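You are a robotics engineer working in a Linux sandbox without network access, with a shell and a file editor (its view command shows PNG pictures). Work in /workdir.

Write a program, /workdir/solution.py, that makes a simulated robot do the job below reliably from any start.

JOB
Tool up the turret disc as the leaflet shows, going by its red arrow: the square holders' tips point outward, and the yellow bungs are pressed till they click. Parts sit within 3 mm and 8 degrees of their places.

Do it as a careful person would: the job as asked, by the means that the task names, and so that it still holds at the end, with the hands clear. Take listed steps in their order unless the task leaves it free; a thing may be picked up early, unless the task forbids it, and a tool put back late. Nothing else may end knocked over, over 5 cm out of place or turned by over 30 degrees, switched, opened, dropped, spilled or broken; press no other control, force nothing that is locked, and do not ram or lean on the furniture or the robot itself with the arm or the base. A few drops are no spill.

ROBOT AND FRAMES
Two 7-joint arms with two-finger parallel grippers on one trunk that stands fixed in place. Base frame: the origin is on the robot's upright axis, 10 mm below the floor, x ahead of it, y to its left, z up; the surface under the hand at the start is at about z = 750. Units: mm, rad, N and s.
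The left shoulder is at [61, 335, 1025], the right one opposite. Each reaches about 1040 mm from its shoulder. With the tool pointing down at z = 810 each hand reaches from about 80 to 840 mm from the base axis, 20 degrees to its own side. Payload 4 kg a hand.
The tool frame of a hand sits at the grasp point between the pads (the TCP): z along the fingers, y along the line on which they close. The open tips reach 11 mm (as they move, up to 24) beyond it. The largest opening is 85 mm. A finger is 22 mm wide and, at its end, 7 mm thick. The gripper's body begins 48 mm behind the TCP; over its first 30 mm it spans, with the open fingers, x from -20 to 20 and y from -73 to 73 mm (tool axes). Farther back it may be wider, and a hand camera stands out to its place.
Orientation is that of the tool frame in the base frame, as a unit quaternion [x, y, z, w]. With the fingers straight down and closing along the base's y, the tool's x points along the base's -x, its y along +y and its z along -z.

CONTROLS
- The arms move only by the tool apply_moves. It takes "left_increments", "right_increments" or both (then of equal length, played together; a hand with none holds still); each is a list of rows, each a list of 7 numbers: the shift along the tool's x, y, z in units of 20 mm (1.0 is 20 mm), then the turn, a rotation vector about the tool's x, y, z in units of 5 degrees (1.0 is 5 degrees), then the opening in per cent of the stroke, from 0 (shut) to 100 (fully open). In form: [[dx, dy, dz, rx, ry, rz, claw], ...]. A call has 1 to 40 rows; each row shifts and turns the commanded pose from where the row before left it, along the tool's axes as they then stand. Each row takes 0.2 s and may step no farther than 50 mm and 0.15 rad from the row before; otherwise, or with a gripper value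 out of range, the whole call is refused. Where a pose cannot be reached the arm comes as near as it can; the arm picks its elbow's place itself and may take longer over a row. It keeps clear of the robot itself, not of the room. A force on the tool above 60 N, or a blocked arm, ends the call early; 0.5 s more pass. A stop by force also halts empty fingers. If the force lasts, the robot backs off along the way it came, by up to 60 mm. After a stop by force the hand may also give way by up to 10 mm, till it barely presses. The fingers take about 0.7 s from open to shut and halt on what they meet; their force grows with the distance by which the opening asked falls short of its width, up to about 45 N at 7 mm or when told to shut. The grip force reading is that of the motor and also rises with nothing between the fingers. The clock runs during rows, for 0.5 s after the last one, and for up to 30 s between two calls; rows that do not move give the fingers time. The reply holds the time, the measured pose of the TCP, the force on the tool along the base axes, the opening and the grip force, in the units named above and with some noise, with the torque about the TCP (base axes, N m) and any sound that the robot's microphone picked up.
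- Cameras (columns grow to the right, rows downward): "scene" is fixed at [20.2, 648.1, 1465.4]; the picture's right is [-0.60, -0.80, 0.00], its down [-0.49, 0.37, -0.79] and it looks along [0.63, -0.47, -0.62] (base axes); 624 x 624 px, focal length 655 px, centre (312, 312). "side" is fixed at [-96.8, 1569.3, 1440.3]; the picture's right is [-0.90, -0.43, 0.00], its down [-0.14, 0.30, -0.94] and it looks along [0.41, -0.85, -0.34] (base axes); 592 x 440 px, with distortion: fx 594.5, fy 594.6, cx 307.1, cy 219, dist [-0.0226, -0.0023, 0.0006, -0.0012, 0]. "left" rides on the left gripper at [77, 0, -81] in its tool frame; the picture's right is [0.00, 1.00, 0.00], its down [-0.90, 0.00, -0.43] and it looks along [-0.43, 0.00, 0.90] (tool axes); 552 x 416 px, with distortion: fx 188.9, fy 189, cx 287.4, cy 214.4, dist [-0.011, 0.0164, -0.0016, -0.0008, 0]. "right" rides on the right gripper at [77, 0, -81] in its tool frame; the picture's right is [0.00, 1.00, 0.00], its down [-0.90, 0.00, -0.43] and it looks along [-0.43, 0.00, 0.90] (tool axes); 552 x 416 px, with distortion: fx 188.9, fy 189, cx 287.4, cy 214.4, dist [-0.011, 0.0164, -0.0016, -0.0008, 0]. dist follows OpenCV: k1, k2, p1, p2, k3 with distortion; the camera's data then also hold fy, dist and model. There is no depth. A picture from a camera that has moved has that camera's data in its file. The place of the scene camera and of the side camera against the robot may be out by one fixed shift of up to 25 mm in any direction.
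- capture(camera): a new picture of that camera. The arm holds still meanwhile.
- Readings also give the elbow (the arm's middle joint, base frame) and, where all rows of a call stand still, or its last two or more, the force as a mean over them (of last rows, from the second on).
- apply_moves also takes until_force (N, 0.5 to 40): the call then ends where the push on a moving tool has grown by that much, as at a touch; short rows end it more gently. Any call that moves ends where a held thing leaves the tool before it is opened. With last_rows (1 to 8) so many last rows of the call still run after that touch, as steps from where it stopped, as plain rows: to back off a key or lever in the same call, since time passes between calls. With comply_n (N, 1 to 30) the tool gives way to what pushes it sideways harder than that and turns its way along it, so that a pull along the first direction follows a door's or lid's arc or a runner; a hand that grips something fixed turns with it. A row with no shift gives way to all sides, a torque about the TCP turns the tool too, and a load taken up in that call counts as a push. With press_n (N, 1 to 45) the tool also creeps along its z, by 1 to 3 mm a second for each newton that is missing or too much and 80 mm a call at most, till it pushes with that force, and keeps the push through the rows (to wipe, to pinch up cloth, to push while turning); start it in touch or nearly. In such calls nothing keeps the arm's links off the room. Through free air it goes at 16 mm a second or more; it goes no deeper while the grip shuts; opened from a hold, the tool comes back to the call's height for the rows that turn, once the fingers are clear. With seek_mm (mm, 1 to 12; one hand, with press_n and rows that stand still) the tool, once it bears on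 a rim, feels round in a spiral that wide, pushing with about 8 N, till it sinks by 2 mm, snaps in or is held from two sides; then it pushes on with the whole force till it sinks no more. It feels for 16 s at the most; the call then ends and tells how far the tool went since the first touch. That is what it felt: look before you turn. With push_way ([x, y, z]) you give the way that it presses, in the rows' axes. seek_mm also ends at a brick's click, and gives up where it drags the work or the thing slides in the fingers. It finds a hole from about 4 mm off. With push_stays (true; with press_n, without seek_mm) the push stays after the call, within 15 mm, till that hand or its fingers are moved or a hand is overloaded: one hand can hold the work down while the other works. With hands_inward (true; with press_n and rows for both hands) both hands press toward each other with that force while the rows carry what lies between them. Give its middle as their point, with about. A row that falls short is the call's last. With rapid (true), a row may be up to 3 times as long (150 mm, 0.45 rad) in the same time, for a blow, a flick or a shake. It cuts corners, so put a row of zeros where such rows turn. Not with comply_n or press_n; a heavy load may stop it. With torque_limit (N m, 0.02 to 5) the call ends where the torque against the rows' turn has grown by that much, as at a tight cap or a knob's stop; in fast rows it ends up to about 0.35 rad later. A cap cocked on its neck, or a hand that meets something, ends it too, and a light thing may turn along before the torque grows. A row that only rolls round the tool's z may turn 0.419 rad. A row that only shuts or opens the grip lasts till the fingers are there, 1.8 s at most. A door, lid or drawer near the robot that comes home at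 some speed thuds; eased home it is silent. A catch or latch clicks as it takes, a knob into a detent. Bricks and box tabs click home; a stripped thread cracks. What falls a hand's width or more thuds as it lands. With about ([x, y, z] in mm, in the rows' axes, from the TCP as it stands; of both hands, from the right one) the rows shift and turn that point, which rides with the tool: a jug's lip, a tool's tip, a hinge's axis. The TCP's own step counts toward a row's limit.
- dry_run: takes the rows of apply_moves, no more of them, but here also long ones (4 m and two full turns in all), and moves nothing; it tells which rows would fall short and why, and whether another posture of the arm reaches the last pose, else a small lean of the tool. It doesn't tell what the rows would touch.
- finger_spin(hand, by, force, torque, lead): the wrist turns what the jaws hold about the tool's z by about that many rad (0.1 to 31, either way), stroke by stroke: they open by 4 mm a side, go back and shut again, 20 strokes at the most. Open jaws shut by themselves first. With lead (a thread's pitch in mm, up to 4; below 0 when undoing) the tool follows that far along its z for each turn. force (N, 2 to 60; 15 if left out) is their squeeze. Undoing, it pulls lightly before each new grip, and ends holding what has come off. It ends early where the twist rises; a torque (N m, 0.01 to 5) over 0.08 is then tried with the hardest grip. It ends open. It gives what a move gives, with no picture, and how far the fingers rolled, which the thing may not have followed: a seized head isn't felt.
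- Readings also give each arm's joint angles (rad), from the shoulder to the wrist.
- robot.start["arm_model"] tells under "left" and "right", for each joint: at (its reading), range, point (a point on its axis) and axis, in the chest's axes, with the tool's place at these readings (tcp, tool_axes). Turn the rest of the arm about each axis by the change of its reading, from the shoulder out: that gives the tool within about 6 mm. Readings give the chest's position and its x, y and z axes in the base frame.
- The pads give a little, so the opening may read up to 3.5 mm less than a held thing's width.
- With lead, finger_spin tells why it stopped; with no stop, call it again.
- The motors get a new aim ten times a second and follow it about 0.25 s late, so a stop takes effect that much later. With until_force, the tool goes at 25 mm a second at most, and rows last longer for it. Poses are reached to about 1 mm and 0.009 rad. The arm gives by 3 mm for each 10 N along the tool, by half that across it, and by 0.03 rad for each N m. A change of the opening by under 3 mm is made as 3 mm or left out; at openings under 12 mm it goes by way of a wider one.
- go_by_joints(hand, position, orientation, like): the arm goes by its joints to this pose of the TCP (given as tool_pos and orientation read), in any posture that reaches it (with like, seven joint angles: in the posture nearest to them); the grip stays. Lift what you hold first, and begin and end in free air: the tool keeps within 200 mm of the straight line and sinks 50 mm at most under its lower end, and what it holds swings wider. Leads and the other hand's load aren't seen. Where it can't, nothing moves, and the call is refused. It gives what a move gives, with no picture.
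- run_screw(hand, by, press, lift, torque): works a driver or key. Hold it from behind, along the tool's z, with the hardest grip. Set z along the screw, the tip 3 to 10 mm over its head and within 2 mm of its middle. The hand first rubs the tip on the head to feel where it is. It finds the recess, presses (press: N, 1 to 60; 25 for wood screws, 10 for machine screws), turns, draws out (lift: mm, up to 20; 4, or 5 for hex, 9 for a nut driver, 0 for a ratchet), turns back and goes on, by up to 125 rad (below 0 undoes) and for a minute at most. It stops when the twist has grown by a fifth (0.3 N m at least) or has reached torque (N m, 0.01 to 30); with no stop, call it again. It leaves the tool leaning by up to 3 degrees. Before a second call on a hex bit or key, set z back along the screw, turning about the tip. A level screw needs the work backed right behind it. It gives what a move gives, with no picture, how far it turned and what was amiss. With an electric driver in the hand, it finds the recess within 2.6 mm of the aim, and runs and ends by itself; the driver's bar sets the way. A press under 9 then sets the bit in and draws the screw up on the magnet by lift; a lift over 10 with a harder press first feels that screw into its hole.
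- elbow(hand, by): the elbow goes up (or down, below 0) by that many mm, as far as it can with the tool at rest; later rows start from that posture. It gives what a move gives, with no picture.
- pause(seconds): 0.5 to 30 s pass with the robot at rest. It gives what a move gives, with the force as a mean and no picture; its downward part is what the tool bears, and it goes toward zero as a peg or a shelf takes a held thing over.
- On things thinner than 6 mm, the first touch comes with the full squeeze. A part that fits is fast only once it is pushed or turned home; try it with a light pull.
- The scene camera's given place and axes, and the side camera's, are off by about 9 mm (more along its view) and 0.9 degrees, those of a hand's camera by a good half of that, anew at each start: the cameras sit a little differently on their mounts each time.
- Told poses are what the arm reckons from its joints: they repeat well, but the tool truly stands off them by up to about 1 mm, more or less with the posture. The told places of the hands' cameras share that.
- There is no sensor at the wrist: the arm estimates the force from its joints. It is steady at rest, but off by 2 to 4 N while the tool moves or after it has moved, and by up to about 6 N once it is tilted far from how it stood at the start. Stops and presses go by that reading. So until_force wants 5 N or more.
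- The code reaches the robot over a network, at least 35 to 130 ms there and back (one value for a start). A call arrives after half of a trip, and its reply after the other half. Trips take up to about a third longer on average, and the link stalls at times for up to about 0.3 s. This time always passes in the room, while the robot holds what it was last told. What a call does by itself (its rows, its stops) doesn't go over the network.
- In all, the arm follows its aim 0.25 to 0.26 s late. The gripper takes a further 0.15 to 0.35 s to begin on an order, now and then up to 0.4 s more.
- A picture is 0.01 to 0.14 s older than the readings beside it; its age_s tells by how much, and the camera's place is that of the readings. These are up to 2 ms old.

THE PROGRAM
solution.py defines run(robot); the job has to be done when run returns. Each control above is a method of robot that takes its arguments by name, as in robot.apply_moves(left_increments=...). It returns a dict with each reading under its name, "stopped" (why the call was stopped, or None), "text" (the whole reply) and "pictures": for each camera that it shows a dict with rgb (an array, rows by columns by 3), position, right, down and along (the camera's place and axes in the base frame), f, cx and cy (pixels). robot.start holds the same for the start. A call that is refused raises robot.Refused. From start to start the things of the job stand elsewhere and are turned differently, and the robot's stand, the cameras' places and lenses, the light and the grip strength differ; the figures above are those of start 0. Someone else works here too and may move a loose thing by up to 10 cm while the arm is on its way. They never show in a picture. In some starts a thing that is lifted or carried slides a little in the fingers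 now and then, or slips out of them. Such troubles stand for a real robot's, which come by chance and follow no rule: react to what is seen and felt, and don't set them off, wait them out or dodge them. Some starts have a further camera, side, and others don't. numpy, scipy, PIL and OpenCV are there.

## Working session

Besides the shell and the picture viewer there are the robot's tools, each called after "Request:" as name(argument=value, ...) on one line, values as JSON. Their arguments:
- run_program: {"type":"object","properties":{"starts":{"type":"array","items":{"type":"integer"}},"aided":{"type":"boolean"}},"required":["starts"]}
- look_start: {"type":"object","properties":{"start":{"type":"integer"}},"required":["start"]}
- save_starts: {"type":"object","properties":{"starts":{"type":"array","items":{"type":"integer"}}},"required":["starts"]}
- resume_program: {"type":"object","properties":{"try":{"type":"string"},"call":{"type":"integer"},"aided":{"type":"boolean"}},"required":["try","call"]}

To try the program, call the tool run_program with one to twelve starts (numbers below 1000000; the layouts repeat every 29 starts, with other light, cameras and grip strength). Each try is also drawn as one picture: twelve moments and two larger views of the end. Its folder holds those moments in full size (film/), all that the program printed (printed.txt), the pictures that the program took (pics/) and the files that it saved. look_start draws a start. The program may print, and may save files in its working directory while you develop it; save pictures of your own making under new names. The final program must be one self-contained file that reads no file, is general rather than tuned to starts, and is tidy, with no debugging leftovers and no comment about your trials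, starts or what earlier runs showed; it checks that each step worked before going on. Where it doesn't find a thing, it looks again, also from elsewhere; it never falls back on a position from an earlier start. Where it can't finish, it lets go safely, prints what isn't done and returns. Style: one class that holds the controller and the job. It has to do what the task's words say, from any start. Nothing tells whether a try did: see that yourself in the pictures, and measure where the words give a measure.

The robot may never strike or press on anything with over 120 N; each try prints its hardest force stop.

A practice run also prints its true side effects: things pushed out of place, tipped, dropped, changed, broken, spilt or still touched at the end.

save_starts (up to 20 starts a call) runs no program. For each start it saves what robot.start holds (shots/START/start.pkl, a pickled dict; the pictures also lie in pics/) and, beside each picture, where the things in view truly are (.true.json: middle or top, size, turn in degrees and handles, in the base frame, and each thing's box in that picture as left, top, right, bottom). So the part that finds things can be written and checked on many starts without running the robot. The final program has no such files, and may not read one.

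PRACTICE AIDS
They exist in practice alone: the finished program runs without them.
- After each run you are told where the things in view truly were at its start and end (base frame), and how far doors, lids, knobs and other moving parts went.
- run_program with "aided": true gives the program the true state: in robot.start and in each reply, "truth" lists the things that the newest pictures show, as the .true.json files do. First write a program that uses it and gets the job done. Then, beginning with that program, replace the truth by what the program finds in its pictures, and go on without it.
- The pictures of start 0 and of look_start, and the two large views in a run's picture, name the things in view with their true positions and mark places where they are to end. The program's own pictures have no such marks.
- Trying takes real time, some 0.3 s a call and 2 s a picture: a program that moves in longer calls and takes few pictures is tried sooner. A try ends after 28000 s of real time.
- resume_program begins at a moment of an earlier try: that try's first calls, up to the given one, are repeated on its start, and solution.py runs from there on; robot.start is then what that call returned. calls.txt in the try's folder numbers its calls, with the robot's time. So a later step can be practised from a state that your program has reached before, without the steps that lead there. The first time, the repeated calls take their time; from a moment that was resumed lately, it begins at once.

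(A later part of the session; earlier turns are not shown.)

```bash
cd /workdir && cat build.sh && wc -l src/*.py && cat src/00_head.py src/04_shapes.py
```

```text
#!/bin/sh
cd /workdir
if [ "$1" = final ]; then cat src/*.py | grep -v '#D$' > solution.py; else cat src/*.py tmp/logwrap.py $1 > solution.py; fi
python -c "import solution"
  144 src/00_head.py
  132 src/04_shapes.py
   50 src/06_grasps.py
   18 src/08_class.py
  138 src/10_arm.py
   72 src/20_pictures.py
  125 src/30_disc.py
  327 src/40_things.py
  185 src/50_room.py
   96 src/60_plan.py
  235 src/70_job.py
   10 src/90_run.py
 1532 total
"""Tools up the turret disc as its leaflet shows. Lengths are in mm, angles in rad, poses 4 x 4."""

from collections import Counter
from contextlib import suppress
from functools import cache
from itertools import combinations, product
from types import SimpleNamespace as Record

import cv2
import numpy as np
from scipy import ndimage
from scipy.optimize import least_squares
from scipy.spatial.transform import Rotation

UP = np.array([0.0, 0.0, 1.0])
HANDS = ("left", "right")

# The disc, in its own frame: origin in the middle of its top, x along the red arrow.
DISC_HEIGHT, DISC_RADIUS, STATION_RADIUS, HOLE_RADIUS = 66.0, 106.3, 80.0, 10.75
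ARROW = np.array([[2.5, 16.0, 5.0], [2.5, -16.0, 5.0], [35.0, 0.0, 5.0]])

# Strong colours as hue, spread of hue and least saturation, all against the grey of the fingers.
HUES = {"yellow": (1.25, 0.3, 0.3), "bronze": (0.75, 0.4, 0.17), "gold": (1.1, 0.4, 0.15),
        "red": (0.03, 0.35, 0.3), "blue": (-2.05, 0.6, 0.2)}
COLOURS = ("bench", "white", "steel", "gleam", "black", "hole", *HUES)

SQUARES = ("blue holder", "red holder")
TOOLS = ("drill", "countersink", "reamer")
# Where the holes lie along each block.
BLOCKS = {"drill block": (-55, 0, 55), "short block": (-35, 35), "long block": (-70, 0, 70)}

# The leaflet's panels in their order: which part goes to which station. Station 1 is at the arrow's tip.
PANELS = ([("bung", 3), ("bung", 6), ("bung", 8)],
          [("blue holder", 5), ("red holder", 1)],
          [("round holder", 2), ("round holder", 4), ("round holder", 7)],
          [("sleeve", 2), ("sleeve", 4), ("sleeve", 7)],
          [("drill", 2), ("countersink", 4), ("reamer", 7)])
STEPS = [step for panel in PANELS for step in panel]
# For each part: what takes it, and how high that thing's mouth and the seated part's foot are over the disc.
SEATS = {"bung": ("station", 0, -10), "sleeve": ("round holder", 30, 6),
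         **dict.fromkeys((*SQUARES, "round holder"), ("station", 0, -30)),
         **dict.fromkeys(TOOLS, ("sleeve", 40, 4))}

CLICK_FORCES = (20, 30, 38, 45, 45)
CELL = 5.0
LONG_CLIMB = (10, 6, 10, 4, 6, 3, 4, 2, 1, 1)
FREE_CLIMB = (4, 3, 3, 2, 3, 2, 2, 1.2, 1.2, 0.8)
STROKE = 85.0
PAD = 11.0
CAMERA = np.array([77.0, 0.0, -81.0])
WRIST_REACH = 715.0
# The palm and what is mounted on a hand, as boxes in the tool's frame.
MOUNTED = (((-20, 20), (-32, 32), (-46, -45)), ((45, 108), (-22, 22), (-120, -66)),
           ((45, 88), (-46, 46), (-185, -142)), ((-63, -45), (-25, 25), (-132, -80)))
# Gaps between the hand and the things around it, and what a plan is charged for keeping no wider one.
MARGINS, MARGIN_COSTS = (2, 4, 8, 14), np.array([np.inf, 1.0, 0.4, 0.1, 0.0])


def unit(v):
    return v / np.maximum(np.linalg.norm(v, axis=-1, keepdims=True), 1e-9)


def dot(a, b):
    return np.sum(a * b, axis=-1)


def pose(shift=(0, 0, 0), turn=(0, 0, 0)):
    """Poses from shifts and rotation vectors, which may be stacked."""
    shift, turn = np.broadcast_arrays(np.asarray(shift, float), np.asarray(turn, float))
    out = np.zeros(shift.shape[:-1] + (4, 4))
    turns = Rotation.from_rotvec(np.array(turn).reshape(-1, 3)).as_matrix()
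    out[..., :3, :3] = turns.reshape(shift.shape + (3,))
    out[..., :3, 3] = shift
    out[..., 3, 3] = 1
    return out


def inverse(frames):
    return np.linalg.inv(frames)


def carry(frames, points):
    """Points of a frame (or of each of a stack of frames) in the frame's parent."""
    return points @ np.swapaxes(frames[..., :3, :3], -1, -2) + frames[..., None, :3, 3]


def raised(frames, by):
    return pose(np.multiply.outer(by, UP)) @ frames


def distance(one, other):
    return np.linalg.norm((one - other)[..., :3, 3], axis=-1)


def turn_of(frame):
    return Rotation.from_matrix(frame[:3, :3]).as_rotvec()


def angle(one, other, axis):
    return np.arctan2(dot(np.cross(one, other), axis), dot(one, other))


def swung(ways, axis, by):
    """Directions square to an axis, turned about it."""
    return np.cos(by) * ways + np.sin(by) * np.cross(axis, ways)


def pointing(position, fingers, closing):
    """Tool poses from the directions in which the fingers point and close."""
    tools = pose(position + 0 * fingers)
    tools[..., :3, :3] = np.stack([np.cross(closing, fingers), closing, fingers], axis=-1)
    return tools


def bearing(angles):
    angles = np.asarray(angles, float)
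    return np.stack([np.cos(angles), np.sin(angles), np.zeros_like(angles)], axis=-1)


def circle(count):
    return np.arange(count) * 2 * np.pi / count


def ramp(values, start, end):
    return np.clip((values - start) / (end - start), 0, 1)


def lattice(*axes):
    return np.stack(np.meshgrid(*axes, indexing="ij"), axis=-1).reshape(-1, len(axes))


def tip_reach(opening):
    """How far the finger tips reach beyond the grasp point."""
    return np.sqrt(57.15 ** 2 - (opening / 2 - 5.4) ** 2) - 33.0


def finger_links(opening, tip):
    """The links of one finger as chains of cross sections (z, inner y, outer y, half width in x)."""
    inner = opening / 2
    return [[(tip, inner, inner + 7, 11), (tip - 7, inner, inner + 12, 11), (tip - 38, inner, inner + 15, 11)],
            [(tip - 38, inner + 1, inner + 18, 13), (tip - 47, inner + 1, inner + 31, 19),
             (-78, 5, 60 + 0.15 * opening, 19)]]


def solid(colour, lower, upper):
    """A convex piece between two rings of corners that run anticlockwise."""
    rings = np.array([lower, upper], float)
    along = np.roll(rings, -1, axis=1) - rings
    cap = unit(np.cross(along[0, 0], along[0, 1]))
    normals = np.vstack([unit(np.cross(along[0], rings[1] - rings[0])), -cap, cap])
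    return Record(colour=COLOURS.index(colour), rings=rings, normals=normals,
                  offsets=dot(normals, np.vstack([rings[0], rings[:, 0]])))


def turned(colour, low, high, radius, top=None, sides=24):
    ring = bearing(circle(sides))
    return solid(colour, radius * ring + low * UP, (top or radius) * ring + high * UP)


def box(colour, low, high, length, width, middle=0.0):
    ring = np.array([[1, 1, 0], [-1, 1, 0], [-1, -1, 0], [1, -1, 0]]) * [length / 2, width / 2, 0] + [middle, 0, 0]
    return solid(colour, ring + low * UP, ring + high * UP)


def shape(*pieces, rests=()):
    """A thing's shape, with points along its edges and over its skin. The first piece is its main one.

    rests are the turns about x and y at which it can lie on a level surface, besides upright."""
    corners = np.concatenate([piece.rings.reshape(-1, 3) for piece in pieces])
    size = np.linalg.norm(np.ptp(corners, axis=0))
    edges, skin = [], []
    for number, piece in enumerate(pieces):
        (lower, upper), count = piece.rings, len(piece.rings[0])
        for k in range(count):
            after = (k + 1) % count
            for start, end, faces in ((lower[k], lower[after], (k, count)), (upper[k], upper[after], (k, count + 1)),
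                                      (lower[after], upper[after], (k, after))):
                length = np.linalg.norm(end - start)
                steps = int(length / max(2.5, size / 40)) + 1
                edges += [[*(start + (end - start) * (step + 0.5) / steps), *unit(end - start),
                           *piece.normals[list(faces)].ravel(), length / steps, number] for step in range(steps)]
            middles = piece.rings.mean(axis=1)
            for a, b, c, d in ((lower[k], lower[after], upper[k], upper[after]),
                               (lower[k], lower[after], middles[0], middles[0]),
                               (upper[k], upper[after], middles[1], middles[1])):
                across = np.linspace(0, 1, int(np.linalg.norm(b - a) / 3) + 2)[:, None]
                onward = np.linspace(0, 1, int(np.linalg.norm(c - a) / 3) + 2)[:, None, None]
                skin.append(((a + across * (b - a)) * (1 - onward) + (c + across * (d - c)) * onward).reshape(-1, 3))
    skin = np.concatenate(skin)
    skin = skin[np.unique((skin // 2.5).astype(int), axis=0, return_index=True)[1]]
    core = pieces[0].rings.mean(axis=(0, 1))
    turns = [(x, y, 0) for x, y in ((0, 0), *rests)] + [(0, y, 0) for y in (0.4, 0.8, 1.2, 1.95, 2.35, 2.75)]
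    resting = pose(turn=turns) @ pose(-core)
    resting = raised(resting, -carry(resting, corners)[..., 2].min(axis=1))
    return Record(pieces=pieces, corners=corners, size=size, edges=np.array(edges), skin=skin, core=core,
                  height=corners[:, 2].max(), round=len(pieces[0].rings[0]) > 4, probes=np.zeros((288, 48, 7), "f"),
                  rests=resting[:len(rests) + 1], leans=resting[len(rests) + 1:])


def entries(pieces, eye, points):
    """For each piece, where the rays from the eye enter it, as shares of the way to the points."""
    shares = []
    for piece in pieces:
        rates = (points - eye) @ piece.normals.T
        ways = (piece.offsets - piece.normals @ eye) / np.where(np.abs(rates) < 1e-9, 1e-9, rates)
        enter = np.where(rates <= -1e-9, ways, 0).max(axis=-1)
        shares.append(np.where(enter < np.where(rates > -1e-9, ways, np.inf).min(axis=-1), enter, np.inf))
    return np.array(shares)


def outline(form, eye):
    """The edges at which a shape's colour ends as seen from the eye, all in the shape's frame."""
    edges = form.edges
    sights = eye - edges[:, :3]
    edges = edges[(dot(edges[:, 6:9], sights) > 0) != (dot(edges[:, 9:12], sights) > 0)]
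    points, tangents = edges[:, :3], edges[:, 3:6]
    outward = np.cross(tangents, unit(eye - points))
    lengths = edges[:, 12] * np.linalg.norm(outward, axis=1)
    outward = unit(outward) * np.sign(dot(outward, edges[:, 6:9] + edges[:, 9:12]))[:, None]
    colours = np.array([piece.colour for piece in form.pieces])
    inside, outside = (entries(form.pieces, eye, points + gap * outward) for gap in (-0.3, 0.8))
    own = edges[:, 13].astype(int)
    beyond = np.where(np.isfinite(outside.min(axis=0)), colours[outside.argmin(axis=0)], -1)
    keep = (inside.argmin(axis=0) == own) & np.isfinite(inside.min(axis=0)) & (beyond != colours[own])
    return Record(points=points[keep], tangents=tangents[keep], outward=outward[keep], lengths=lengths[keep],
                  colours=colours[own][keep], own=own[keep])


def probes(form, eyes):
    """For each eye, points spread along the outline: their places, outward directions and colours."""
    sights = unit(eyes - form.core)
    slots = (np.round(np.arctan2(sights[:, 1], sights[:, 0]) * 12 / np.pi).astype(int) % 24 * 12
             + np.minimum(np.arccos(sights[:, 2]) * 12 / np.pi, 11).astype(int))
    for slot in set(slots[form.probes[slots, 0, 6] == 0]):
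        around, down = slot // 12 * np.pi / 12, (slot % 12 + 0.5) * np.pi / 12
        seen = outline(form, form.core + (250 + form.size) * (np.sin(down) * bearing(around) + np.cos(down) * UP))
        shares = np.cumsum(seen.lengths * np.where(seen.colours == COLOURS.index("steel"), 0.4, 1))
        picks = np.searchsorted(shares, (np.arange(48) + 0.5) / 48 * shares[-1])
        form.probes[slot] = np.column_stack([seen.points, seen.outward, seen.colours])[picks]
    return form.probes[slots]


def square_holder(colour):
    return shape(box(colour, 30, 56, 36, 36), turned("steel", 0, 30, 9.75), box("black", 39, 51, 22, 11, 29),
                 box("gold", 51, 53.5, 10, 9, 36), rests=[(np.pi, 0), (LEVEL, 0), (-LEVEL, 0), (0, -LEVEL)])


def block(height, length, width):
    return shape(box("white", 0, height, length, width), rests=[(LEVEL, 0), (0, LEVEL)])


LEVEL = np.pi / 2
SLAB = box("white", 0, 1, 4, 420, -2).rings[0]
SHAPES = {
    "bung": shape(turned("yellow", 10, 13, 15), turned("yellow", 0, 10, 9.75), turned("yellow", 13, 27, 7.8),
                  rests=[(0, 1.09), (0, 2.04), (0, np.pi)]),
    "blue holder": square_holder("blue"),
    "red holder": square_holder("red"),
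    "round holder": shape(turned("black", 30, 60, 17.6), turned("steel", 0, 30, 9.75),
                          turned("hole", 60, 60.05, 10.2), rests=[(0, LEVEL), (0, 1.4), (0, np.pi)]),
    "sleeve": shape(turned("bronze", 0, 24, 9.7), turned("bronze", 24, 34, 13.3), turned("hole", 34, 34.05, 6),
                    turned("hole", -0.05, 0, 6), rests=[(0, 1.42), (0, np.pi)]),
    "drill": shape(turned("gold", 0, 96, 5.75), turned("gold", 96, 100, 5.75, 0.5), rests=[(0, LEVEL)]),
    "countersink": shape(turned("black", 55, 63, 10.9), turned("black", 0, 55, 5.75),
                         turned("black", 63, 74, 10.9, 0.5), rests=[(0, 1.47)]),
    "reamer": shape(turned("steel", 76, 110, 7.6), turned("steel", 0, 76, 5.75), rests=[(0, 1.55), (0, np.pi)]),
    "drill block": block(30, 159, 50),
    "short block": block(38, 132, 60),
    "long block": block(38, 202, 60),
    "station": shape(turned("hole", -0.05, 0, HOLE_RADIUS)),
    "leaflet": shape(solid("white", SLAB, SLAB + [-139, 0, 262]), box("white", 0, 2, 190, 420, -97)),
    "disc": shape(turned("steel", -40, 0, DISC_RADIUS + 0.5), turned("steel", 0, 5, 65),
                  box("black", -DISC_HEIGHT, 12 - DISC_HEIGHT, 140, 200), turned("black", -DISC_HEIGHT, -40, 60)),
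}
```

```bash
cd /workdir && cat src/06_grasps.py src/08_class.py src/10_arm.py
```

```text
@cache
def hand_skin(opening, width=12.0):
    """Points over a hand that is to shut from this opening to this width, and the least margin of each."""
    links = finger_links(opening, tip_reach(width))
    sections = np.concatenate([np.linspace(one, other, int((one[0] - other[0]) / 8) + 2)
                               for link in links for one, other in zip(link, link[1:])])
    fingers = [lattice((-half, 0, half), np.outer((-1, 1), (inner, (inner + outer) / 2, outer)).ravel(), [z])
               for z, inner, outer, half in sections]
    body = [48 * bearing(circle(18)) + z * UP for z in range(-76, -320, -20)]
    body += [lattice(*(np.linspace(low, high, int((high - low) / 17) + 2) for low, high in spans)) for spans in MOUNTED]
    points = np.concatenate(fingers + body)
    return points, np.digitize(-points[:, 2], (20, 44))


@cache
def grasps(kind):
    """The ways to hold a part between the pads: tool poses in its frame, widths, and costs for weak holds."""
    form, rows = SHAPES[kind], []
    for piece, spin in product(form.pieces if form.round else form.pieces[:1], circle(1 if form.round else 4)):
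        (low, high), (radius, upper) = piece.rings[:, 0, 2], piece.rings[:, 0, 0]
        if high - low < 7 or radius != upper:
            continue
        tip = tip_reach(2 * radius)
        face = lattice([0] if form.round else np.arange(-radius, radius) + 0.5, [0], np.arange(low, high) + 0.5)
        skin = carry(pose(turn=-spin * UP), form.skin[::2])
        proud = np.abs(skin[:, 1]) > radius + 0.7
        for pitch in circle(48):
            corner = PAD * (abs(np.cos(pitch)) + abs(np.sin(pitch)))
            sides = np.maximum([corner - radius + 2, corner - radius + 4.5, 7] if form.round else [8, corner + 7.5], 0)
            anchors = lattice(np.unique([0, *sides, *-sides]), [0], np.linspace(low - 8, high + 8, 27))
            tools = pose(anchors, (0, np.pi + pitch, 0)) @ pose((PAD - tip) * UP)
            touch, near = carry(inverse(tools), face), carry(inverse(tools), skin)
            touch = ramp(np.maximum(np.abs(touch[..., 0]) - PAD, np.abs(touch[..., 2] - tip + 17) - 17), 0.5, -0.5)
            lengths = touch.sum(axis=1) ** (1 if form.round else 0.5)
            pinched = proud & (np.abs(near[..., 0]) < PAD + 1.5) & (near[..., 2] < tip + 1.5)
            good = (lengths > 5.5) & ~(pinched | (near[..., 2] < -40)).any(axis=1)
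            costs = 8 / np.clip(lengths, 1, 24) + np.abs(anchors[:, 0]) / 40 + 0.2 * (np.abs(anchors[:, 0]) == 7)
            rows += [(pose(turn=spin * UP) @ tool, 2 * radius, cost) for tool, cost in zip(tools[good], costs[good])]
    tools, widths, costs = map(np.array, zip(*rows))
    return Record(tools=tools, widths=widths, costs=costs, opening=np.ptp(form.corners[:, 1]) + 11)


def snags(kind, grasp, tools):
    """For each tool pose, whether the open fingers would catch on the part as they go straight up or down."""
    corners = carry(inverse(grasp), SHAPES[kind].corners)
    corners = corners[np.abs(corners[:, 1]) > grasps(kind).opening / 2 - 2]
    swept = corners - np.multiply.outer(np.arange(0, 60, 3), tools[:, None, 2, :3])
    return ((np.abs(swept[..., 0]) < PAD + 1.5) & (swept[..., 2] < tip_reach(0))).any(axis=(0, 2))


class TurretJob:
    """The arms' controller, the eyes and the job."""

    def __init__(self, robot):
        self.robot = robot
        self.state = dict(robot.start)
        self.opening = {hand: STROKE for hand in HANDS}
        self.mount = {hand: np.eye(4) for hand in HANDS}
        self.arm = {hand: self.measure_arm(hand) for hand in HANDS}
        self.aim = {hand: self.tool(hand) for hand in HANDS}
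        self.green = {hand: np.array([-0.16, -0.16, 4.86]) for hand in HANDS}
        self.parked = self.held = self.disc = self.relief = None
        self.chart = self.grid = self.top = self.bare = None
        self.discs, self.seated = {}, {}
        self.fixed, self.loose, self.doubts = [], [], []
        self.stale = True

    # ------------------------------------------------------------------ arms

    def measure_arm(self, hand):
        model, chest = self.robot.start["arm_model"][hand], np.array(self.state["chest axes"])
        joints = np.array(model["point"]) @ chest + self.state["chest position"]
        return Record(shoulder=np.append(joints[0, :2], joints[1, 2]),
                      upper=np.linalg.norm(joints[3] - joints[1]), fore=np.linalg.norm(joints[5] - joints[3]),
                      hand=np.linalg.norm(np.array(model["tcp"]) - model["point"][5]),
                      joints=joints, axes=unit(np.array(model["axis"]) @ chest), at=np.array(model["at"]),
                      offsets=np.zeros(7), bias=np.eye(4))

    def screws(self, hand):
        """How the hand shifts and turns with each joint, as the arm stands now."""
        arm, frame, rows = self.arm[hand], np.eye(4), []
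        for joint, axis, turn in zip(arm.joints, arm.axes, self.state[hand + "_joint angles"] - arm.at):
            rows.append([*np.cross(carry(frame, joint)[0], frame[:3, :3] @ axis), *frame[:3, :3] @ axis])
            frame = frame @ pose(joint, turn * axis) @ pose(-joint)
        return np.array(rows)

    def tool(self, hand):
        """The tool's pose, corrected for the offsets in the joints' readings."""
        turn = Rotation.from_quat(self.state[hand + "_orientation"]).as_rotvec()
        return self.arm[hand].bias @ pose(self.state[hand + "_tool_pos"], turn)

    def width(self, hand):
        return self.state[hand + "_gripper_width"]

    def arm_to(self, hand, wrist):
        """How the arm stands with its wrist at these places and its elbow up."""
        arm = self.arm[hand]
        reach, line = np.linalg.norm(wrist - arm.shoulder, axis=-1), unit(wrist - arm.shoulder)
        level = unit(np.cross(line, UP))
        along = (arm.upper ** 2 - arm.fore ** 2 + reach ** 2) / (2 * reach)
        out = np.sqrt(np.maximum(arm.upper ** 2 - along ** 2, 0))
        elbow = arm.shoulder + along[..., None] * line + out[..., None] * np.cross(level, line)
        return Record(wrist=wrist, reach=reach, elbow=elbow, level=level, forearm=unit(wrist - elbow),
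                      lift=np.arcsin(line[..., 2]) + np.arctan2(out, along))

    def posture(self, hand, tools):
        """How the arm stands at these tool poses, with the three angles of its wrist."""
        fingers = tools[..., :3, 2]
        now = self.arm_to(hand, tools[..., :3, 3] - self.arm[hand].hand * fingers)
        now.hinge = unit(np.cross(fingers, now.forearm))
        now.roll = angle(now.level, now.hinge, now.forearm)
        now.bend = angle(fingers, now.forearm, now.hinge)
        now.twist = angle(now.hinge, tools[..., :3, 1], fingers)
        return now

    def sweep(self, hand, start, goal, stride):
        """Tool poses, stride of them to a row, along which the wrist goes straight and its angles change evenly."""
        ends, arm = self.posture(hand, np.array([start, goal])), self.arm[hand]
        values = np.column_stack([ends.wrist - arm.shoulder, ends.roll, ends.bend, ends.twist])
        rows = int(max(distance(start, goal) / 10 / stride, np.linalg.norm(np.ptp(values[:, 3:], axis=0)) / 0.11)) + 1
        steps = np.linspace(*values, rows * stride + 1)[1:]
        nearest = min(*np.linalg.norm(values[:, :2], axis=1), 400)
        steps[:, :2] *= np.maximum(nearest / np.linalg.norm(steps[:, :2], axis=1, keepdims=True), 1)
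        now = self.arm_to(hand, arm.shoulder + steps[:, :3])
        hinge = swung(now.level, now.forearm, steps[:, 3:4])
        fingers = swung(now.forearm, hinge, -steps[:, 4:5])
        return pointing(now.wrist + arm.hand * fingers, fingers, swung(hinge, fingers, steps[:, 5:]))

    def reachable(self, hand, tools, slack=0.0):
        now = self.posture(hand, tools)
        excess = [(now.reach - WRIST_REACH) / 150, (220 - now.reach) / 150, 0.35 - now.bend, now.bend - 1.92,
                  np.abs(now.roll) - 1.65, np.abs(now.twist) - 2.65, now.lift - 1.42]
        return np.max(excess, axis=0) < slack

    def hold(self, hand, position, fingers, twist, slack=0.0):
        """The tool pose with this twist of the last joint, leaning out or in as far as the arm needs it to."""
        leans = np.outer(np.arange(0, 0.9, 0.02), (1, -1)).reshape(-1, 1) * np.cross(self.outward(hand, position), UP)
        fingers = Rotation.from_rotvec(leans).apply(unit(fingers))
        hinges = self.posture(hand, pointing(position, fingers, fingers)).hinge
        tools = pointing(position, fingers, swung(hinges, fingers, twist))
        return tools[self.reachable(hand, tools, slack).argmax()]

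    def note(self, reply):
        self.state.update(reply)
        for hand, arm in self.arm.items():
            bias = pose(*np.split(arm.offsets @ self.screws(hand), 2))
            self.aim[hand], arm.bias = bias @ inverse(arm.bias) @ self.aim[hand], bias
        return reply

    def drive(self, hand, tools, opening=None, rest=2, **options):
        """Plays one row for each pose, then rows at rest. Returns the last reply."""
        if opening is not None:
            self.opening[hand] = float(np.clip(opening, 0, STROKE))
        claw = 100 * self.opening[hand] / STROKE
        tools = [*tools] + [tools[-1] if tools else self.aim[hand]] * rest
        while tools:
            batch, tools, rows = tools[:40], tools[40:], []
            for tool in batch:
                step = inverse(self.aim[hand]) @ tool
                row = [*step[:3, 3] / 20, *np.degrees(turn_of(step)) / 5, claw]
                rows.append([round(float(value), 6) for value in row])
                self.aim[hand] = tool
            reply = self.note(self.robot.apply_moves(**{hand + "_increments": rows}, **options))
            miss = inverse(self.aim[hand]) @ self.tool(hand)
            astray = max(np.linalg.norm(miss[:3, 3]) / 1.7, np.linalg.norm(turn_of(miss)) / 0.014) > (5 if tools else 1)
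            if reply["stopped"] or options or astray or "now the measured one" in reply["text"]:
                self.aim[hand] = self.tool(hand)
                break
        return reply

    def line(self, start, goal, step):
        """Poses on the straight way from start to goal."""
        shift, turn = goal[:3, 3] - start[:3, 3], turn_of(inverse(start) @ goal)
        count = int(max(np.linalg.norm(shift) / step, np.linalg.norm(turn) / 0.125)) + 1
        shares = np.arange(1, count + 1)[:, None] / count
        return list(pose(shares * shift) @ start @ pose(turn=shares * turn))

    def slide(self, hand, goal, step=15.0, **options):
        if options:
            self.aim[hand] = self.tool(hand)
        return self.drive(hand, self.line(self.aim[hand], goal, step), **options)

    def lifted(self, hand, tool, height):
        if tool[2, 3] >= height:
            return tool
        return self.hold(hand, np.append(tool[:2, 3], height), tool[:3, 2], self.posture(hand, tool).twist, 0.04)

    def tidy_arm(self, hand):
        """Brings a sunken elbow up again, and joints that have swung through back round."""
        tool, side = self.tool(hand), -1 if hand == "left" else 1
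        tool = self.hold(hand, tool[:3, 3], tool[:3, 2], np.clip(self.posture(hand, tool).twist, -2.6, 2.6))
        now = self.posture(hand, tool)
        usual = np.array([side * np.arctan2(now.level[0], -now.level[1]), LEVEL - now.lift, 0, 1.3,
                          -side * now.roll, now.bend, -side * now.twist])
        sag = now.elbow[2] - self.state[hand + "_elbow"][2]
        with suppress(self.robot.Refused):
            if (np.abs(usual - self.state[hand + "_joint angles"]).max() > 1.4
                    and tool[2, 3] > self.arm[hand].shoulder[2] - 80):
                self.say("!joints")  #D
                self.note(self.robot.go_by_joints(hand=hand, position=tool[:3, 3].tolist(), like=usual.tolist(),
                                                  orientation=Rotation.from_matrix(tool[:3, :3]).as_quat().tolist()))
                self.aim[hand] = self.tool(hand)
            elif sag > 25:
                self.note(self.robot.elbow(hand=hand, by=float(sag - 8)))
```

```bash
cd /workdir && cat src/20_pictures.py src/30_disc.py src/50_room.py
```

```text
    # -------------------------------------------------------------- pictures

    def view_of(self, camera, picture):
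        """A picture freed of distortion, with the camera's pose and a mask of what the fingers leave open."""
        height, width = picture["rgb"].shape[:2]
        lens = np.array([[picture["f"], 0, picture["cx"]], [0, picture.get("fy", picture["f"]), picture["cy"]],
                         [0, 0, 1]], float)
        xs, ys = cv2.initUndistortRectifyMap(lens, np.array(picture.get("dist", np.zeros(5)), float), None, lens,
                                             (width, height), cv2.CV_32FC1)
        told = pose(picture["position"])
        told[:3, :3] = Rotation.from_matrix(np.array([picture[k] for k in ("right", "down", "along")]).T).as_matrix()
        view = Record(camera=camera, lens=lens, told=told, eye=told,
                      rgb=cv2.remap(np.float32(picture["rgb"]), xs, ys, cv2.INTER_CUBIC).clip(0, 255),
                      open=np.uint8((xs > 1) & (ys > 1) & (xs < width - 2) & (ys < height - 2)))
        if camera in HANDS:
            view.tool, view.screws = self.tool(camera), self.screws(camera)
            view.eye = self.arm[camera].bias @ told @ self.mount[camera]
            links = finger_links(self.width(camera), tip_reach(self.width(camera)))
            pieces = [pair for link in links for pair in zip(link, link[1:])] + [[(-52, 0, 32, 20), (-78, 0, 42, 30)]]
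            for piece in pieces:
                for side in (1, -1):
                    corners = [(x, side * y, z) for z, inner, outer, half in piece
                               for y in (inner - 0.7, outer) for x in (half, -half)]
                    pixels = self.project(view, carry(view.tool, np.array(corners)))
                    cv2.fillConvexPoly(view.open, cv2.convexHull(np.int32(pixels.round())), 0)
        return view

    def look(self, camera):
        return self.view_of(camera, self.robot.capture(camera=camera)["pictures"][camera])

    @staticmethod
    def project(view, points, eye=None):
        eye = view.eye if eye is None else eye
        seen = (points - eye[:3, 3]) @ (view.lens @ eye[:3, :3].T).T
        return np.where(seen[..., 2:] > 5, seen[..., :2] / np.maximum(seen[..., 2:], 5), -1e4)

    @staticmethod
    def sample(image, pixels):
        """The image's values at these pixels, blended; zero outside it."""
        flat = np.float32(pixels).reshape(-1, 2)
        padded = np.zeros((len(flat) // 1024 + 1, 1024, 2), np.float32)
        padded.reshape(-1, 2)[:len(flat)] = flat
        values = cv2.remap(image, padded, None, cv2.INTER_LINEAR)
        return values.reshape((-1,) + image.shape[2:])[:len(flat)].reshape(pixels.shape[:-1] + image.shape[2:])

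    @staticmethod
    def on_plane(view, pixels, height):
        rays = np.append(pixels, np.ones(np.shape(pixels)[:-1] + (1,)), axis=-1) @ inverse(view.lens).T
        rays = rays @ view.eye[:3, :3].T
        return view.eye[:3, 3] + rays * (height - view.eye[2, 3]) / np.minimum(rays[..., 2:], -1e-3)

    def trace(self, view, points, normals, span, rate):
        """Seeks edges across a model's outline. rate turns the colours along each normal into edge strength.

        Returns which points found an edge, and the edges' pixels and normals."""
        pixels = self.project(view, points)
        along = unit(self.project(view, points + 0.1 * np.cross(normals[0], normals[1])) - pixels)
        across = along[:, ::-1] * [1, -1]
        across *= np.sign(dot(across, self.project(view, points + 0.1 * normals[0]) - pixels))[:, None]
        steps = np.arange(-span - 2, span + 2.01, 0.5)
        lines = pixels[:, None] + steps[:, None] * across[:, None]
        strength = rate(lines)[:, 3:-3]
        clear = self.sample(view.open, lines)[:, 3:-3] > 0
        clear = ndimage.minimum_filter1d(clear, 5, axis=1)
        steps = steps[3:-3]
        best = np.argmax((strength * clear * np.exp(-0.5 * (steps / (span + 0.5)) ** 2))[:, 1:-1], axis=1) + 1
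        before, peak, after = (strength[np.arange(len(best)), best + k] for k in (-1, 0, 1))
        found = (peak > 1) & (peak >= before) & (peak >= after) & clear[np.arange(len(best)), best]
        found &= clear[:, len(steps) // 2]
        offset = steps[best] + 0.25 * (after - before) / np.maximum(2 * peak - before - after, 1e-6)
        return found, (pixels + offset[:, None] * across)[found], across[found]

    # -------------------------------------------------------------- the disc

    @property
    def bench(self):
        return self.disc[2, 3] - DISC_HEIGHT

    def spot_disc(self, view, heights):
        """The best guess at the disc in one picture: a red arrow inside a ring of eight dark holes."""
        red = (view.rgb[..., 0] > 1.6 * view.rgb[..., 1:].max(axis=2) + 8) & (view.open > 0)
        count, _, stats, middles = cv2.connectedComponentsWithStats(np.uint8(red))
        light = np.log(cv2.GaussianBlur(view.rgb.mean(axis=2), (0, 0), 1) + 8)
        ring = STATION_RADIUS * bearing(circle(16))[:, None] + 7 * bearing(circle(5))
        best = (0.0, None)
        for blob in range(1, count):
            if stats[blob, cv2.CC_STAT_AREA] < 15:
                continue
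            spots = np.array([self.on_plane(view, middles[blob], height + ARROW[0, 2]) for height in heights])
            discs = pose(spots[:, None], np.outer(circle(120), UP)).reshape(-1, 4, 4) @ pose(-ARROW.mean(axis=0))
            pixels = self.project(view, carry(discs, ring.reshape(-1, 3))).reshape(-1, 16, 5, 2)
            shade, seen = self.sample(light, pixels).mean(axis=2), self.sample(view.open, pixels).all(axis=2)
            between = np.minimum(shade[:, 1::2], np.roll(shade[:, 1::2], 1, axis=1))
            seen = seen[:, ::2] & seen[:, 1::2] & np.roll(seen[:, 1::2], 1, axis=1)
            scores = (np.tanh(between - shade[:, ::2]) * seen).mean(axis=1)
            if scores.max() > best[0]:
                best = (scores.max(), discs[scores.argmax()])
        return best

    def disc_edges(self, view, disc, span):
        """The edges of the holes, of the rim and of the arrow that a picture shows."""
        rim, around = bearing(circle(64)), bearing(circle(20))
        centres = STATION_RADIUS * bearing(circle(8))
        sides = np.roll(ARROW, -1, axis=0) - ARROW
        shares = np.linspace(0.15, 0.85, 10)[:, None, None]
        outlines = [((centres[:, None] + HOLE_RADIUS * around).reshape(-1, 3), np.tile(around, (len(centres), 1)),
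                     [0.05, 0.05, 0.05]),
                    (DISC_RADIUS * rim, rim, [-0.2, 0.4, -0.2]),
                    ((ARROW + shares * sides).reshape(-1, 3), np.tile(unit(np.cross(sides, UP)), (10, 1)),
                     [-0.1, 0.1, 0.0])]
        edges = []
        for points, normals, tint in outlines:
            def rate(lines, tint=tint):
                return ndimage.gaussian_filter1d(self.sample(view.rgb, lines) @ tint, 1.2, axis=1, order=1) * 2
            found, pixels, across = self.trace(view, carry(disc, points), (normals @ disc[:3, :3].T, UP), span, rate)
            edges.append((points[found], pixels, across))
        return [np.concatenate(column) for column in zip(*edges)]

    def fit_disc(self, views, disc, free, spans):
        """Fits the disc, the camera's mount and the joints' offsets to the edges in the views of one hand.

        free holds the likely errors of the disc (x, y, z, turn), of the mount (shift, turn) and of the joints."""
        change = np.zeros(len(free))

        def changed(change):
            step = change * free
            mount = pose(step[4:7], step[7:10])
            return Record(disc=pose(step[:3]) @ disc @ pose(turn=step[3] * UP), mount=mount, offsets=step[10:],
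                          eyes=[pose(*np.split(step[10:] @ view.screws, 2)) @ view.told @ mount for view in views])

        def gaps(fit):
            return np.concatenate([dot(self.project(view, carry(fit.disc, points), eye) - pixels, across)
                                   for view, eye, (points, pixels, across) in zip(views, fit.eyes, edges)])

        for span in spans:
            fit = changed(change)
            edges = [self.disc_edges(Record(**{**vars(view), "eye": eye}), fit.disc, span)
                     for view, eye in zip(views, fit.eyes)]
            change = least_squares(lambda change: np.append(gaps(changed(change)), 0.3 * change), change,
                                   loss="soft_l1", f_scale=0.15 * span, max_nfev=12).x
        fit = changed(change)
        fit.gaps = np.abs(gaps(fit))
        return fit

    def outward(self, hand, point):
        return unit((point - self.arm[hand].shoulder) * [1, 1, 0])

    def vantage(self, hand, target, distance, lean=(0.0, 0.0), twist=0.0):
        """A tool pose whose camera sees the target clear of the fingers. lean is outward and to the left."""
        out = self.outward(hand, target)
        fingers = lean[0] * out + lean[1] * np.cross(UP, out) - UP
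        seen_at = CAMERA + distance * np.array([-0.21, 0, 0.98])
        tool = pose(target + distance * UP / 2)
        for _ in range(8):
            tool = self.hold(hand, tool[:3, 3], fingers, twist)
            tool[:3, 3] += 0.7 * (target - carry(tool, seen_at[None])[0])
        return self.hold(hand, tool[:3, 3], fingers, twist)

    def find_disc(self):
        """Takes the disc from the first pictures, or from where a hand's camera is led along the bench."""
        heights = np.arange(785.0, 835.0, 6.0)
        guesses = [self.spot_disc(self.view_of(camera, picture), heights)
                   for camera, picture in self.robot.start["pictures"].items()]
        places = [disc[:3, 3] for score, disc in sorted(guesses, key=lambda guess: -guess[0]) if score > 0.3]
        places += [620 * bearing(side) + heights.mean() * UP for side in (0, -0.45, -0.9, 0.45, 0.9)]
        for place in places:
            hand = min(HANDS, key=lambda hand: np.linalg.norm(place - self.arm[hand].shoulder))
            self.travel(hand, self.vantage(hand, place, 310.0, (0.25, 0)), opening=0)
            view = self.look(hand)
            score, disc = self.spot_disc(view, heights)
            if score > 0.45:
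                self.disc = self.fit_disc([view], disc, [20, 20, 20, 0.1] + [0] * 13, (6, 4, 2)).disc
                return hand
        raise RuntimeError("the turret disc was not found")

    def calibrate(self, hand):
        """Finds how the hand's camera sits on its mount, from views of the disc on all sides."""
        views = []
        left = np.cross(UP, self.outward(hand, self.disc[:3, 3]))
        for lean, twist, aside in (((0.0, 0.0), -2.0, 0), ((0.0, 0.4), -1.0, 0), ((0.2, 0.0), 0.0, -130),
                                   ((-0.25, 0.0), 0.0, 0), ((0.2, 0.0), 0.0, 130), ((0.0, -0.4), 1.0, 0),
                                   ((0.0, 0.0), 2.0, 0)):
            goal = self.vantage(hand, self.disc[:3, 3] + aside * left, 200.0, lean, twist)
            if self.reachable(hand, goal):
                self.travel(hand, goal, opening=0)
                views.append(self.look(hand))
        if len(views) < 4:
            return False
        errors = [10, 10, 10, 0.05] + [4] * 3 + [0.01] * 3 + [0.0007] * 7
        fit = self.fit_disc(views, self.disc, errors, (8, 6, 4, 3, 2, 2))
        self.say("cal", hand=hand, n=len(views), disc=fit.disc, mount=fit.mount, offsets=fit.offsets * 1000, count=len(fit.gaps), miss=np.median(fit.gaps))  #D
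        if len(fit.gaps) < 400 or np.median(fit.gaps) > 0.8:
            return False
        self.mount[hand], self.discs[hand], self.arm[hand].offsets = fit.mount, fit.disc, fit.offsets
        self.note({})
        return True

    # -------------------------------------------------------------- moving among the things

    def things(self, but=None):
        return [thing for thing in (*self.fixed, *self.seated.values(), *self.loose) if thing is not but]

    def known(self):
        return [thing for thing in self.things() if thing.sure]

    def missing(self):
        """The kinds of the parts whose places are not certain."""
        return list((Counter(kind for kind, _ in STEPS) - Counter(thing.kind for thing in self.known())).elements())

    @staticmethod
    def relief_cells(points):
        cells = np.clip((points[..., :2] + (0, 1200)) / 2 + 0.5, 0, (699, 1199)).astype(int)
        return cells[..., 0], cells[..., 1]

    def map_heights(self, but=None):
        """Maps how high the things stand, once for each of the margins."""
        heights = np.full((700, 1200), self.bench, "f")
        points = np.concatenate([carry(thing.pose, SHAPES[thing.kind].skin) for thing in self.things(but)])
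        np.maximum.at(heights, self.relief_cells(points), points[:, 2])
        heights = cv2.morphologyEx(heights, cv2.MORPH_CLOSE, np.ones((3, 3), np.uint8))
        self.relief = np.array([cv2.dilate(heights, cv2.getStructuringElement(cv2.MORPH_ELLIPSE, (gap + 1, gap + 1)))
                                for gap in MARGINS])

    def crowding(self, tools, opening, width):
        """What it costs to lower the hand to these poses, for coming near to things."""
        points, least = hand_skin(opening, width)
        points = carry(tools, points)
        xs, ys = self.relief_cells(points)
        return MARGIN_COSTS[sum((points[..., 2] > self.relief[np.maximum(least, margin), xs, ys] + 1.4).all(axis=-1)
                                for margin in range(len(MARGINS)))]

    def shortfall(self, tools, opening):
        """How much too low these poses are for the hand, and what it holds, to pass over all things."""
        if self.relief is None:
            return np.zeros(len(tools))
        points = hand_skin(round(opening))[0]
        if self.held:
            points = np.vstack([points, carry(self.held.pose, SHAPES[self.held.kind].skin[::5])])
        points, unsure = carry(tools, points), len(self.missing()) > bool(self.held)
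        floor = np.maximum(self.relief[-1][self.relief_cells(points)], self.bench + (135 if self.stale else 75 * unsure))
        return np.max(floor + 14 - points[..., 2], axis=1)

    def park(self, hand):
        if self.parked != hand:
            spot = self.arm[hand].shoulder + 400 * bearing(0.7 if hand == "left" else -0.7) - 25 * UP
            self.cross(hand, self.hold(hand, spot, -UP, 0.0))
            self.parked = hand

    def route(self, hand, goal, opening):
        """Poses that lead to the goal over all things, and no higher than they ask."""
        stride = 2 if self.held else 4
        tools = np.array([self.aim[hand], *self.sweep(hand, self.aim[hand], goal, stride)])
        apart = np.maximum(np.abs(np.subtract.outer(range(len(tools)), range(len(tools)))) - stride / 2, 0)
        for _ in range(2):
            heights = np.max(tools[:, 2, 3] + self.shortfall(tools, opening) - 10 * apart, axis=1)
            tools = np.array([self.lifted(hand, tool, height) for tool, height in zip(tools, heights)])
        up, down = ([self.lifted(hand, end, height) for height in np.arange(end[2, 3], top[2, 3] - 0.1, 10 * stride)]
                    for end, top in ((self.aim[hand], tools[0]), (goal, tools[-1])))
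        corners = [*up, *tools[::stride], *down[::-1]]
        return [tool for here, there in zip(corners, corners[1:]) for tool in self.line(here, there, 44.0)]

    def cross(self, hand, goal, opening=None):
        """Takes the hand over all things to the goal. Tells whether it got there."""
        reply = self.drive(hand, self.route(hand, goal, max(opening or 0, self.width(hand))), opening)
        miss = distance(goal, self.tool(hand))
        if miss > 10 and "left the too" not in reply["text"]: self.say("!cross", hand=hand, miss=miss, stop=reply["stopped"], odd=str([k for k in reply if "leant" in k or "short" in k or "reach" in k]))  #D
        self.tidy_arm(hand)
        return miss < 10

    def travel(self, hand, goal, opening=None):
        """Crosses to the goal with the other hand out of the way."""
        self.park(HANDS[hand == "left"])
        return self.cross(hand, goal, opening)

    def nearest_hand(self, point):
        return min(self.discs, key=lambda hand: np.linalg.norm(point - self.arm[hand].shoulder))

    def look_from(self, hand, goal):
        """A list with the view from this pose, or from as far above it as is safe; empty if it is out of reach."""
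        for _ in range(2):
            goal = self.lifted(hand, goal, goal[2, 3] + self.shortfall(goal[None], 0)[0])
        if not self.reachable(hand, goal, 0.04) or goal[2, 2] > -0.5:
            return []
        self.travel(hand, goal, 0)
        return [self.look(hand)]

    def survey(self, pitch=0.0):
        """Leads the cameras along the whole bench and lists what is on it. pitch leans them to one side."""
        stops = [(165 - 225 * (k % 2), y * (1 + abs(pitch) / 2), 150 + 15 * (k % 2))
                 for k, y in enumerate(range(-450, 451, 75), pitch < 0)]
        views, self.stale = [], True
        for spot in sorted(carry(self.disc, np.array(stops)), key=lambda spot: self.nearest_hand(spot) == self.parked):
            hand = self.nearest_hand(spot)
            out = self.outward(hand, spot)
            lean = np.interp(out @ (spot - self.arm[hand].shoulder), (330, 600), (0, 0.35))
            views += (self.look_from(hand, self.hold(hand, spot, lean * out + pitch * np.cross(UP, out) - UP, 0.0))
                      or self.look_from(hand, self.hold(hand, spot + 60 * out, -UP, 0.0)))
        self.take_stock(views)

    def take_stock(self, views):
        """Finds the leaflet and the blocks, checks that the known parts are still there, and seeks the others."""
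        first, seated = not self.fixed, list(self.seated.values())
        self.fixed = [Record(kind="disc", pose=self.disc, sure=True)]
        self.screen(views, self.fixed + seated)
        self.map_bench(views)
        self.fixed.append(self.find_leaflet(views))
        self.screen(views, self.fixed + seated)
        self.fixed += self.find_blocks(views, self.fixed)
        self.screen(views, self.fixed + seated)
        self.loose = [part for part in self.loose if part.sure and self.stayed(part, views)]
        self.screen(views, self.known())
        wanted = self.missing()
        found = self.candidates(sorted(set(wanted)), views, self.top)
        chosen = self.choose(found, wanted, 0.15)
        for part in chosen:
            part.sure = first and part.level and part.pose[2, 2] > 0.99 and part.score > 0.33
        self.loose, self.doubts = self.loose + chosen, self.choose(found, 3 * [*set(wanted)], 0.1, chosen)
        self.stale = False
        self.say("survey", views=len(views), fixed=self.fixed, loose=self.loose, wanted=len(wanted))  #D
        self.map_heights()

    def stayed(self, part, views):
        """Whether the views show a part where it was."""
        moved = self.climb(part.kind, part.pose[None], views, (3, 2, 2))
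        (here, there), (seen, _) = self.rate(part.kind, np.array([part.pose, *moved]), views)
        return seen < 0.3 or here > max(0.2, 0.75 * there)

    def close_views(self, hand, part):
        """Tool poses from which the camera sees a part closely, openly and from different sides."""
        self.map_heights(but=part)
        around = self.relief[0]
        self.map_heights()
        points = carry(part.pose, SHAPES[part.kind].skin[::len(SHAPES[part.kind].skin) // 8])
        spin, pitch, off, far = lattice(circle(16), np.arange(-0.9, 0.95, 0.3), (-0.15, 0.25), (165, 205, 255)).T
        tools = (pose(points.mean(axis=0), np.outer(spin, UP)) @ pose(turn=np.outer(np.pi + pitch, (0, 1, 0)))
                 @ pose(np.column_stack([far * np.sin(off), 0 * far, -far * np.cos(off)]) - CAMERA))
        tools = tools[self.reachable(hand, tools)]
        tools = tools[self.shortfall(tools, 0) < 0]
        sights = carry(tools, CAMERA) - points
        rays = points + np.multiply.outer(np.linspace(0.04, 0.7, 23), sights)
        clear = (rays[..., 2] > around[self.relief_cells(rays)]).all(axis=0).mean(axis=1)
        merits = (0.25 + clear) / np.linalg.norm(sights.mean(axis=1), axis=1)
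        sights, chosen = unit(sights.mean(axis=1)), []
        novelty = np.arccos(sights[:, 2]).clip(0, 0.7)
        while len(chosen) < min(4, len(tools)):
            chosen.append(np.argmax(merits * novelty))
            novelty = np.arccos((sights @ sights[chosen].T).max(axis=1).clip(0.55, 1))
        return sorted(tools[chosen], key=lambda tool: self.posture(hand, tool).twist)

    def inspect(self, part):
        """Looks at a doubtful part closely from all sides. Keeps it, with its exact pose, only if it is there."""
        hand = self.nearest_hand(part.pose[:3, 3])
        self.loose = [part] + [thing for thing in self.loose if thing is not part]
        views = [view for tool in self.close_views(hand, part) for view in self.look_from(hand, tool)]
        self.loose = self.loose[1:]
        best = self.recognise(part, views) if views else None
        self.say("inspect", views=len(views), part=part, loose=[best] if best else [], kind=part.kind, score=best and best.score, match=best and best.match, merit=best and best.merit, tilt=best and np.degrees(np.arccos(best.pose[2, 2].clip(-1, 1))))  #D
        if best and best.merit > 0.75:
            best.sure = True
            self.loose.append(best)

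    def recognise(self, part, views):
        """The pose near a part's supposed one that close views bear out best, at rest on a level or leaning."""
        kind, form = part.kind, SHAPES[part.kind]
        near = np.linalg.norm((self.grid - carry(part.pose, form.core))[..., :2], axis=2) < 25 + form.size / 2
        self.screen(views, self.known())
        guesses = []
        for guess in self.candidates([kind], views, near):
            like = [other for other in guesses if other.level == guess.level]
            if len(like) < 5 and all(distance(guess.pose, other.pose) > 6 for other in like):
                guesses.append(guess)
        fits = []
        for guess in [part, *guesses]:
            fit = self.refine(kind, guess.pose, views, np.array([3, 3, 1, 0, 0, 0.2] if guess.level else [3] * 3 + [0.2] * 3))
            fit.level = guess.level
            fit.merit = (fit.score + fit.match * ramp(fit.seen, 0, 1.5)) * self.likelihood(kind, fit.pose[None])[0]
            fits.append(fit)
        best = max(fits, key=lambda fit: fit.merit + 0.12 * fit.level)
        if form.round and abs(best.pose[2, 2]) < 0.9999:
            best.pose = best.pose @ pose(turn=np.arctan2(best.pose[2, 1], best.pose[2, 0]) * UP)
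        return best
```

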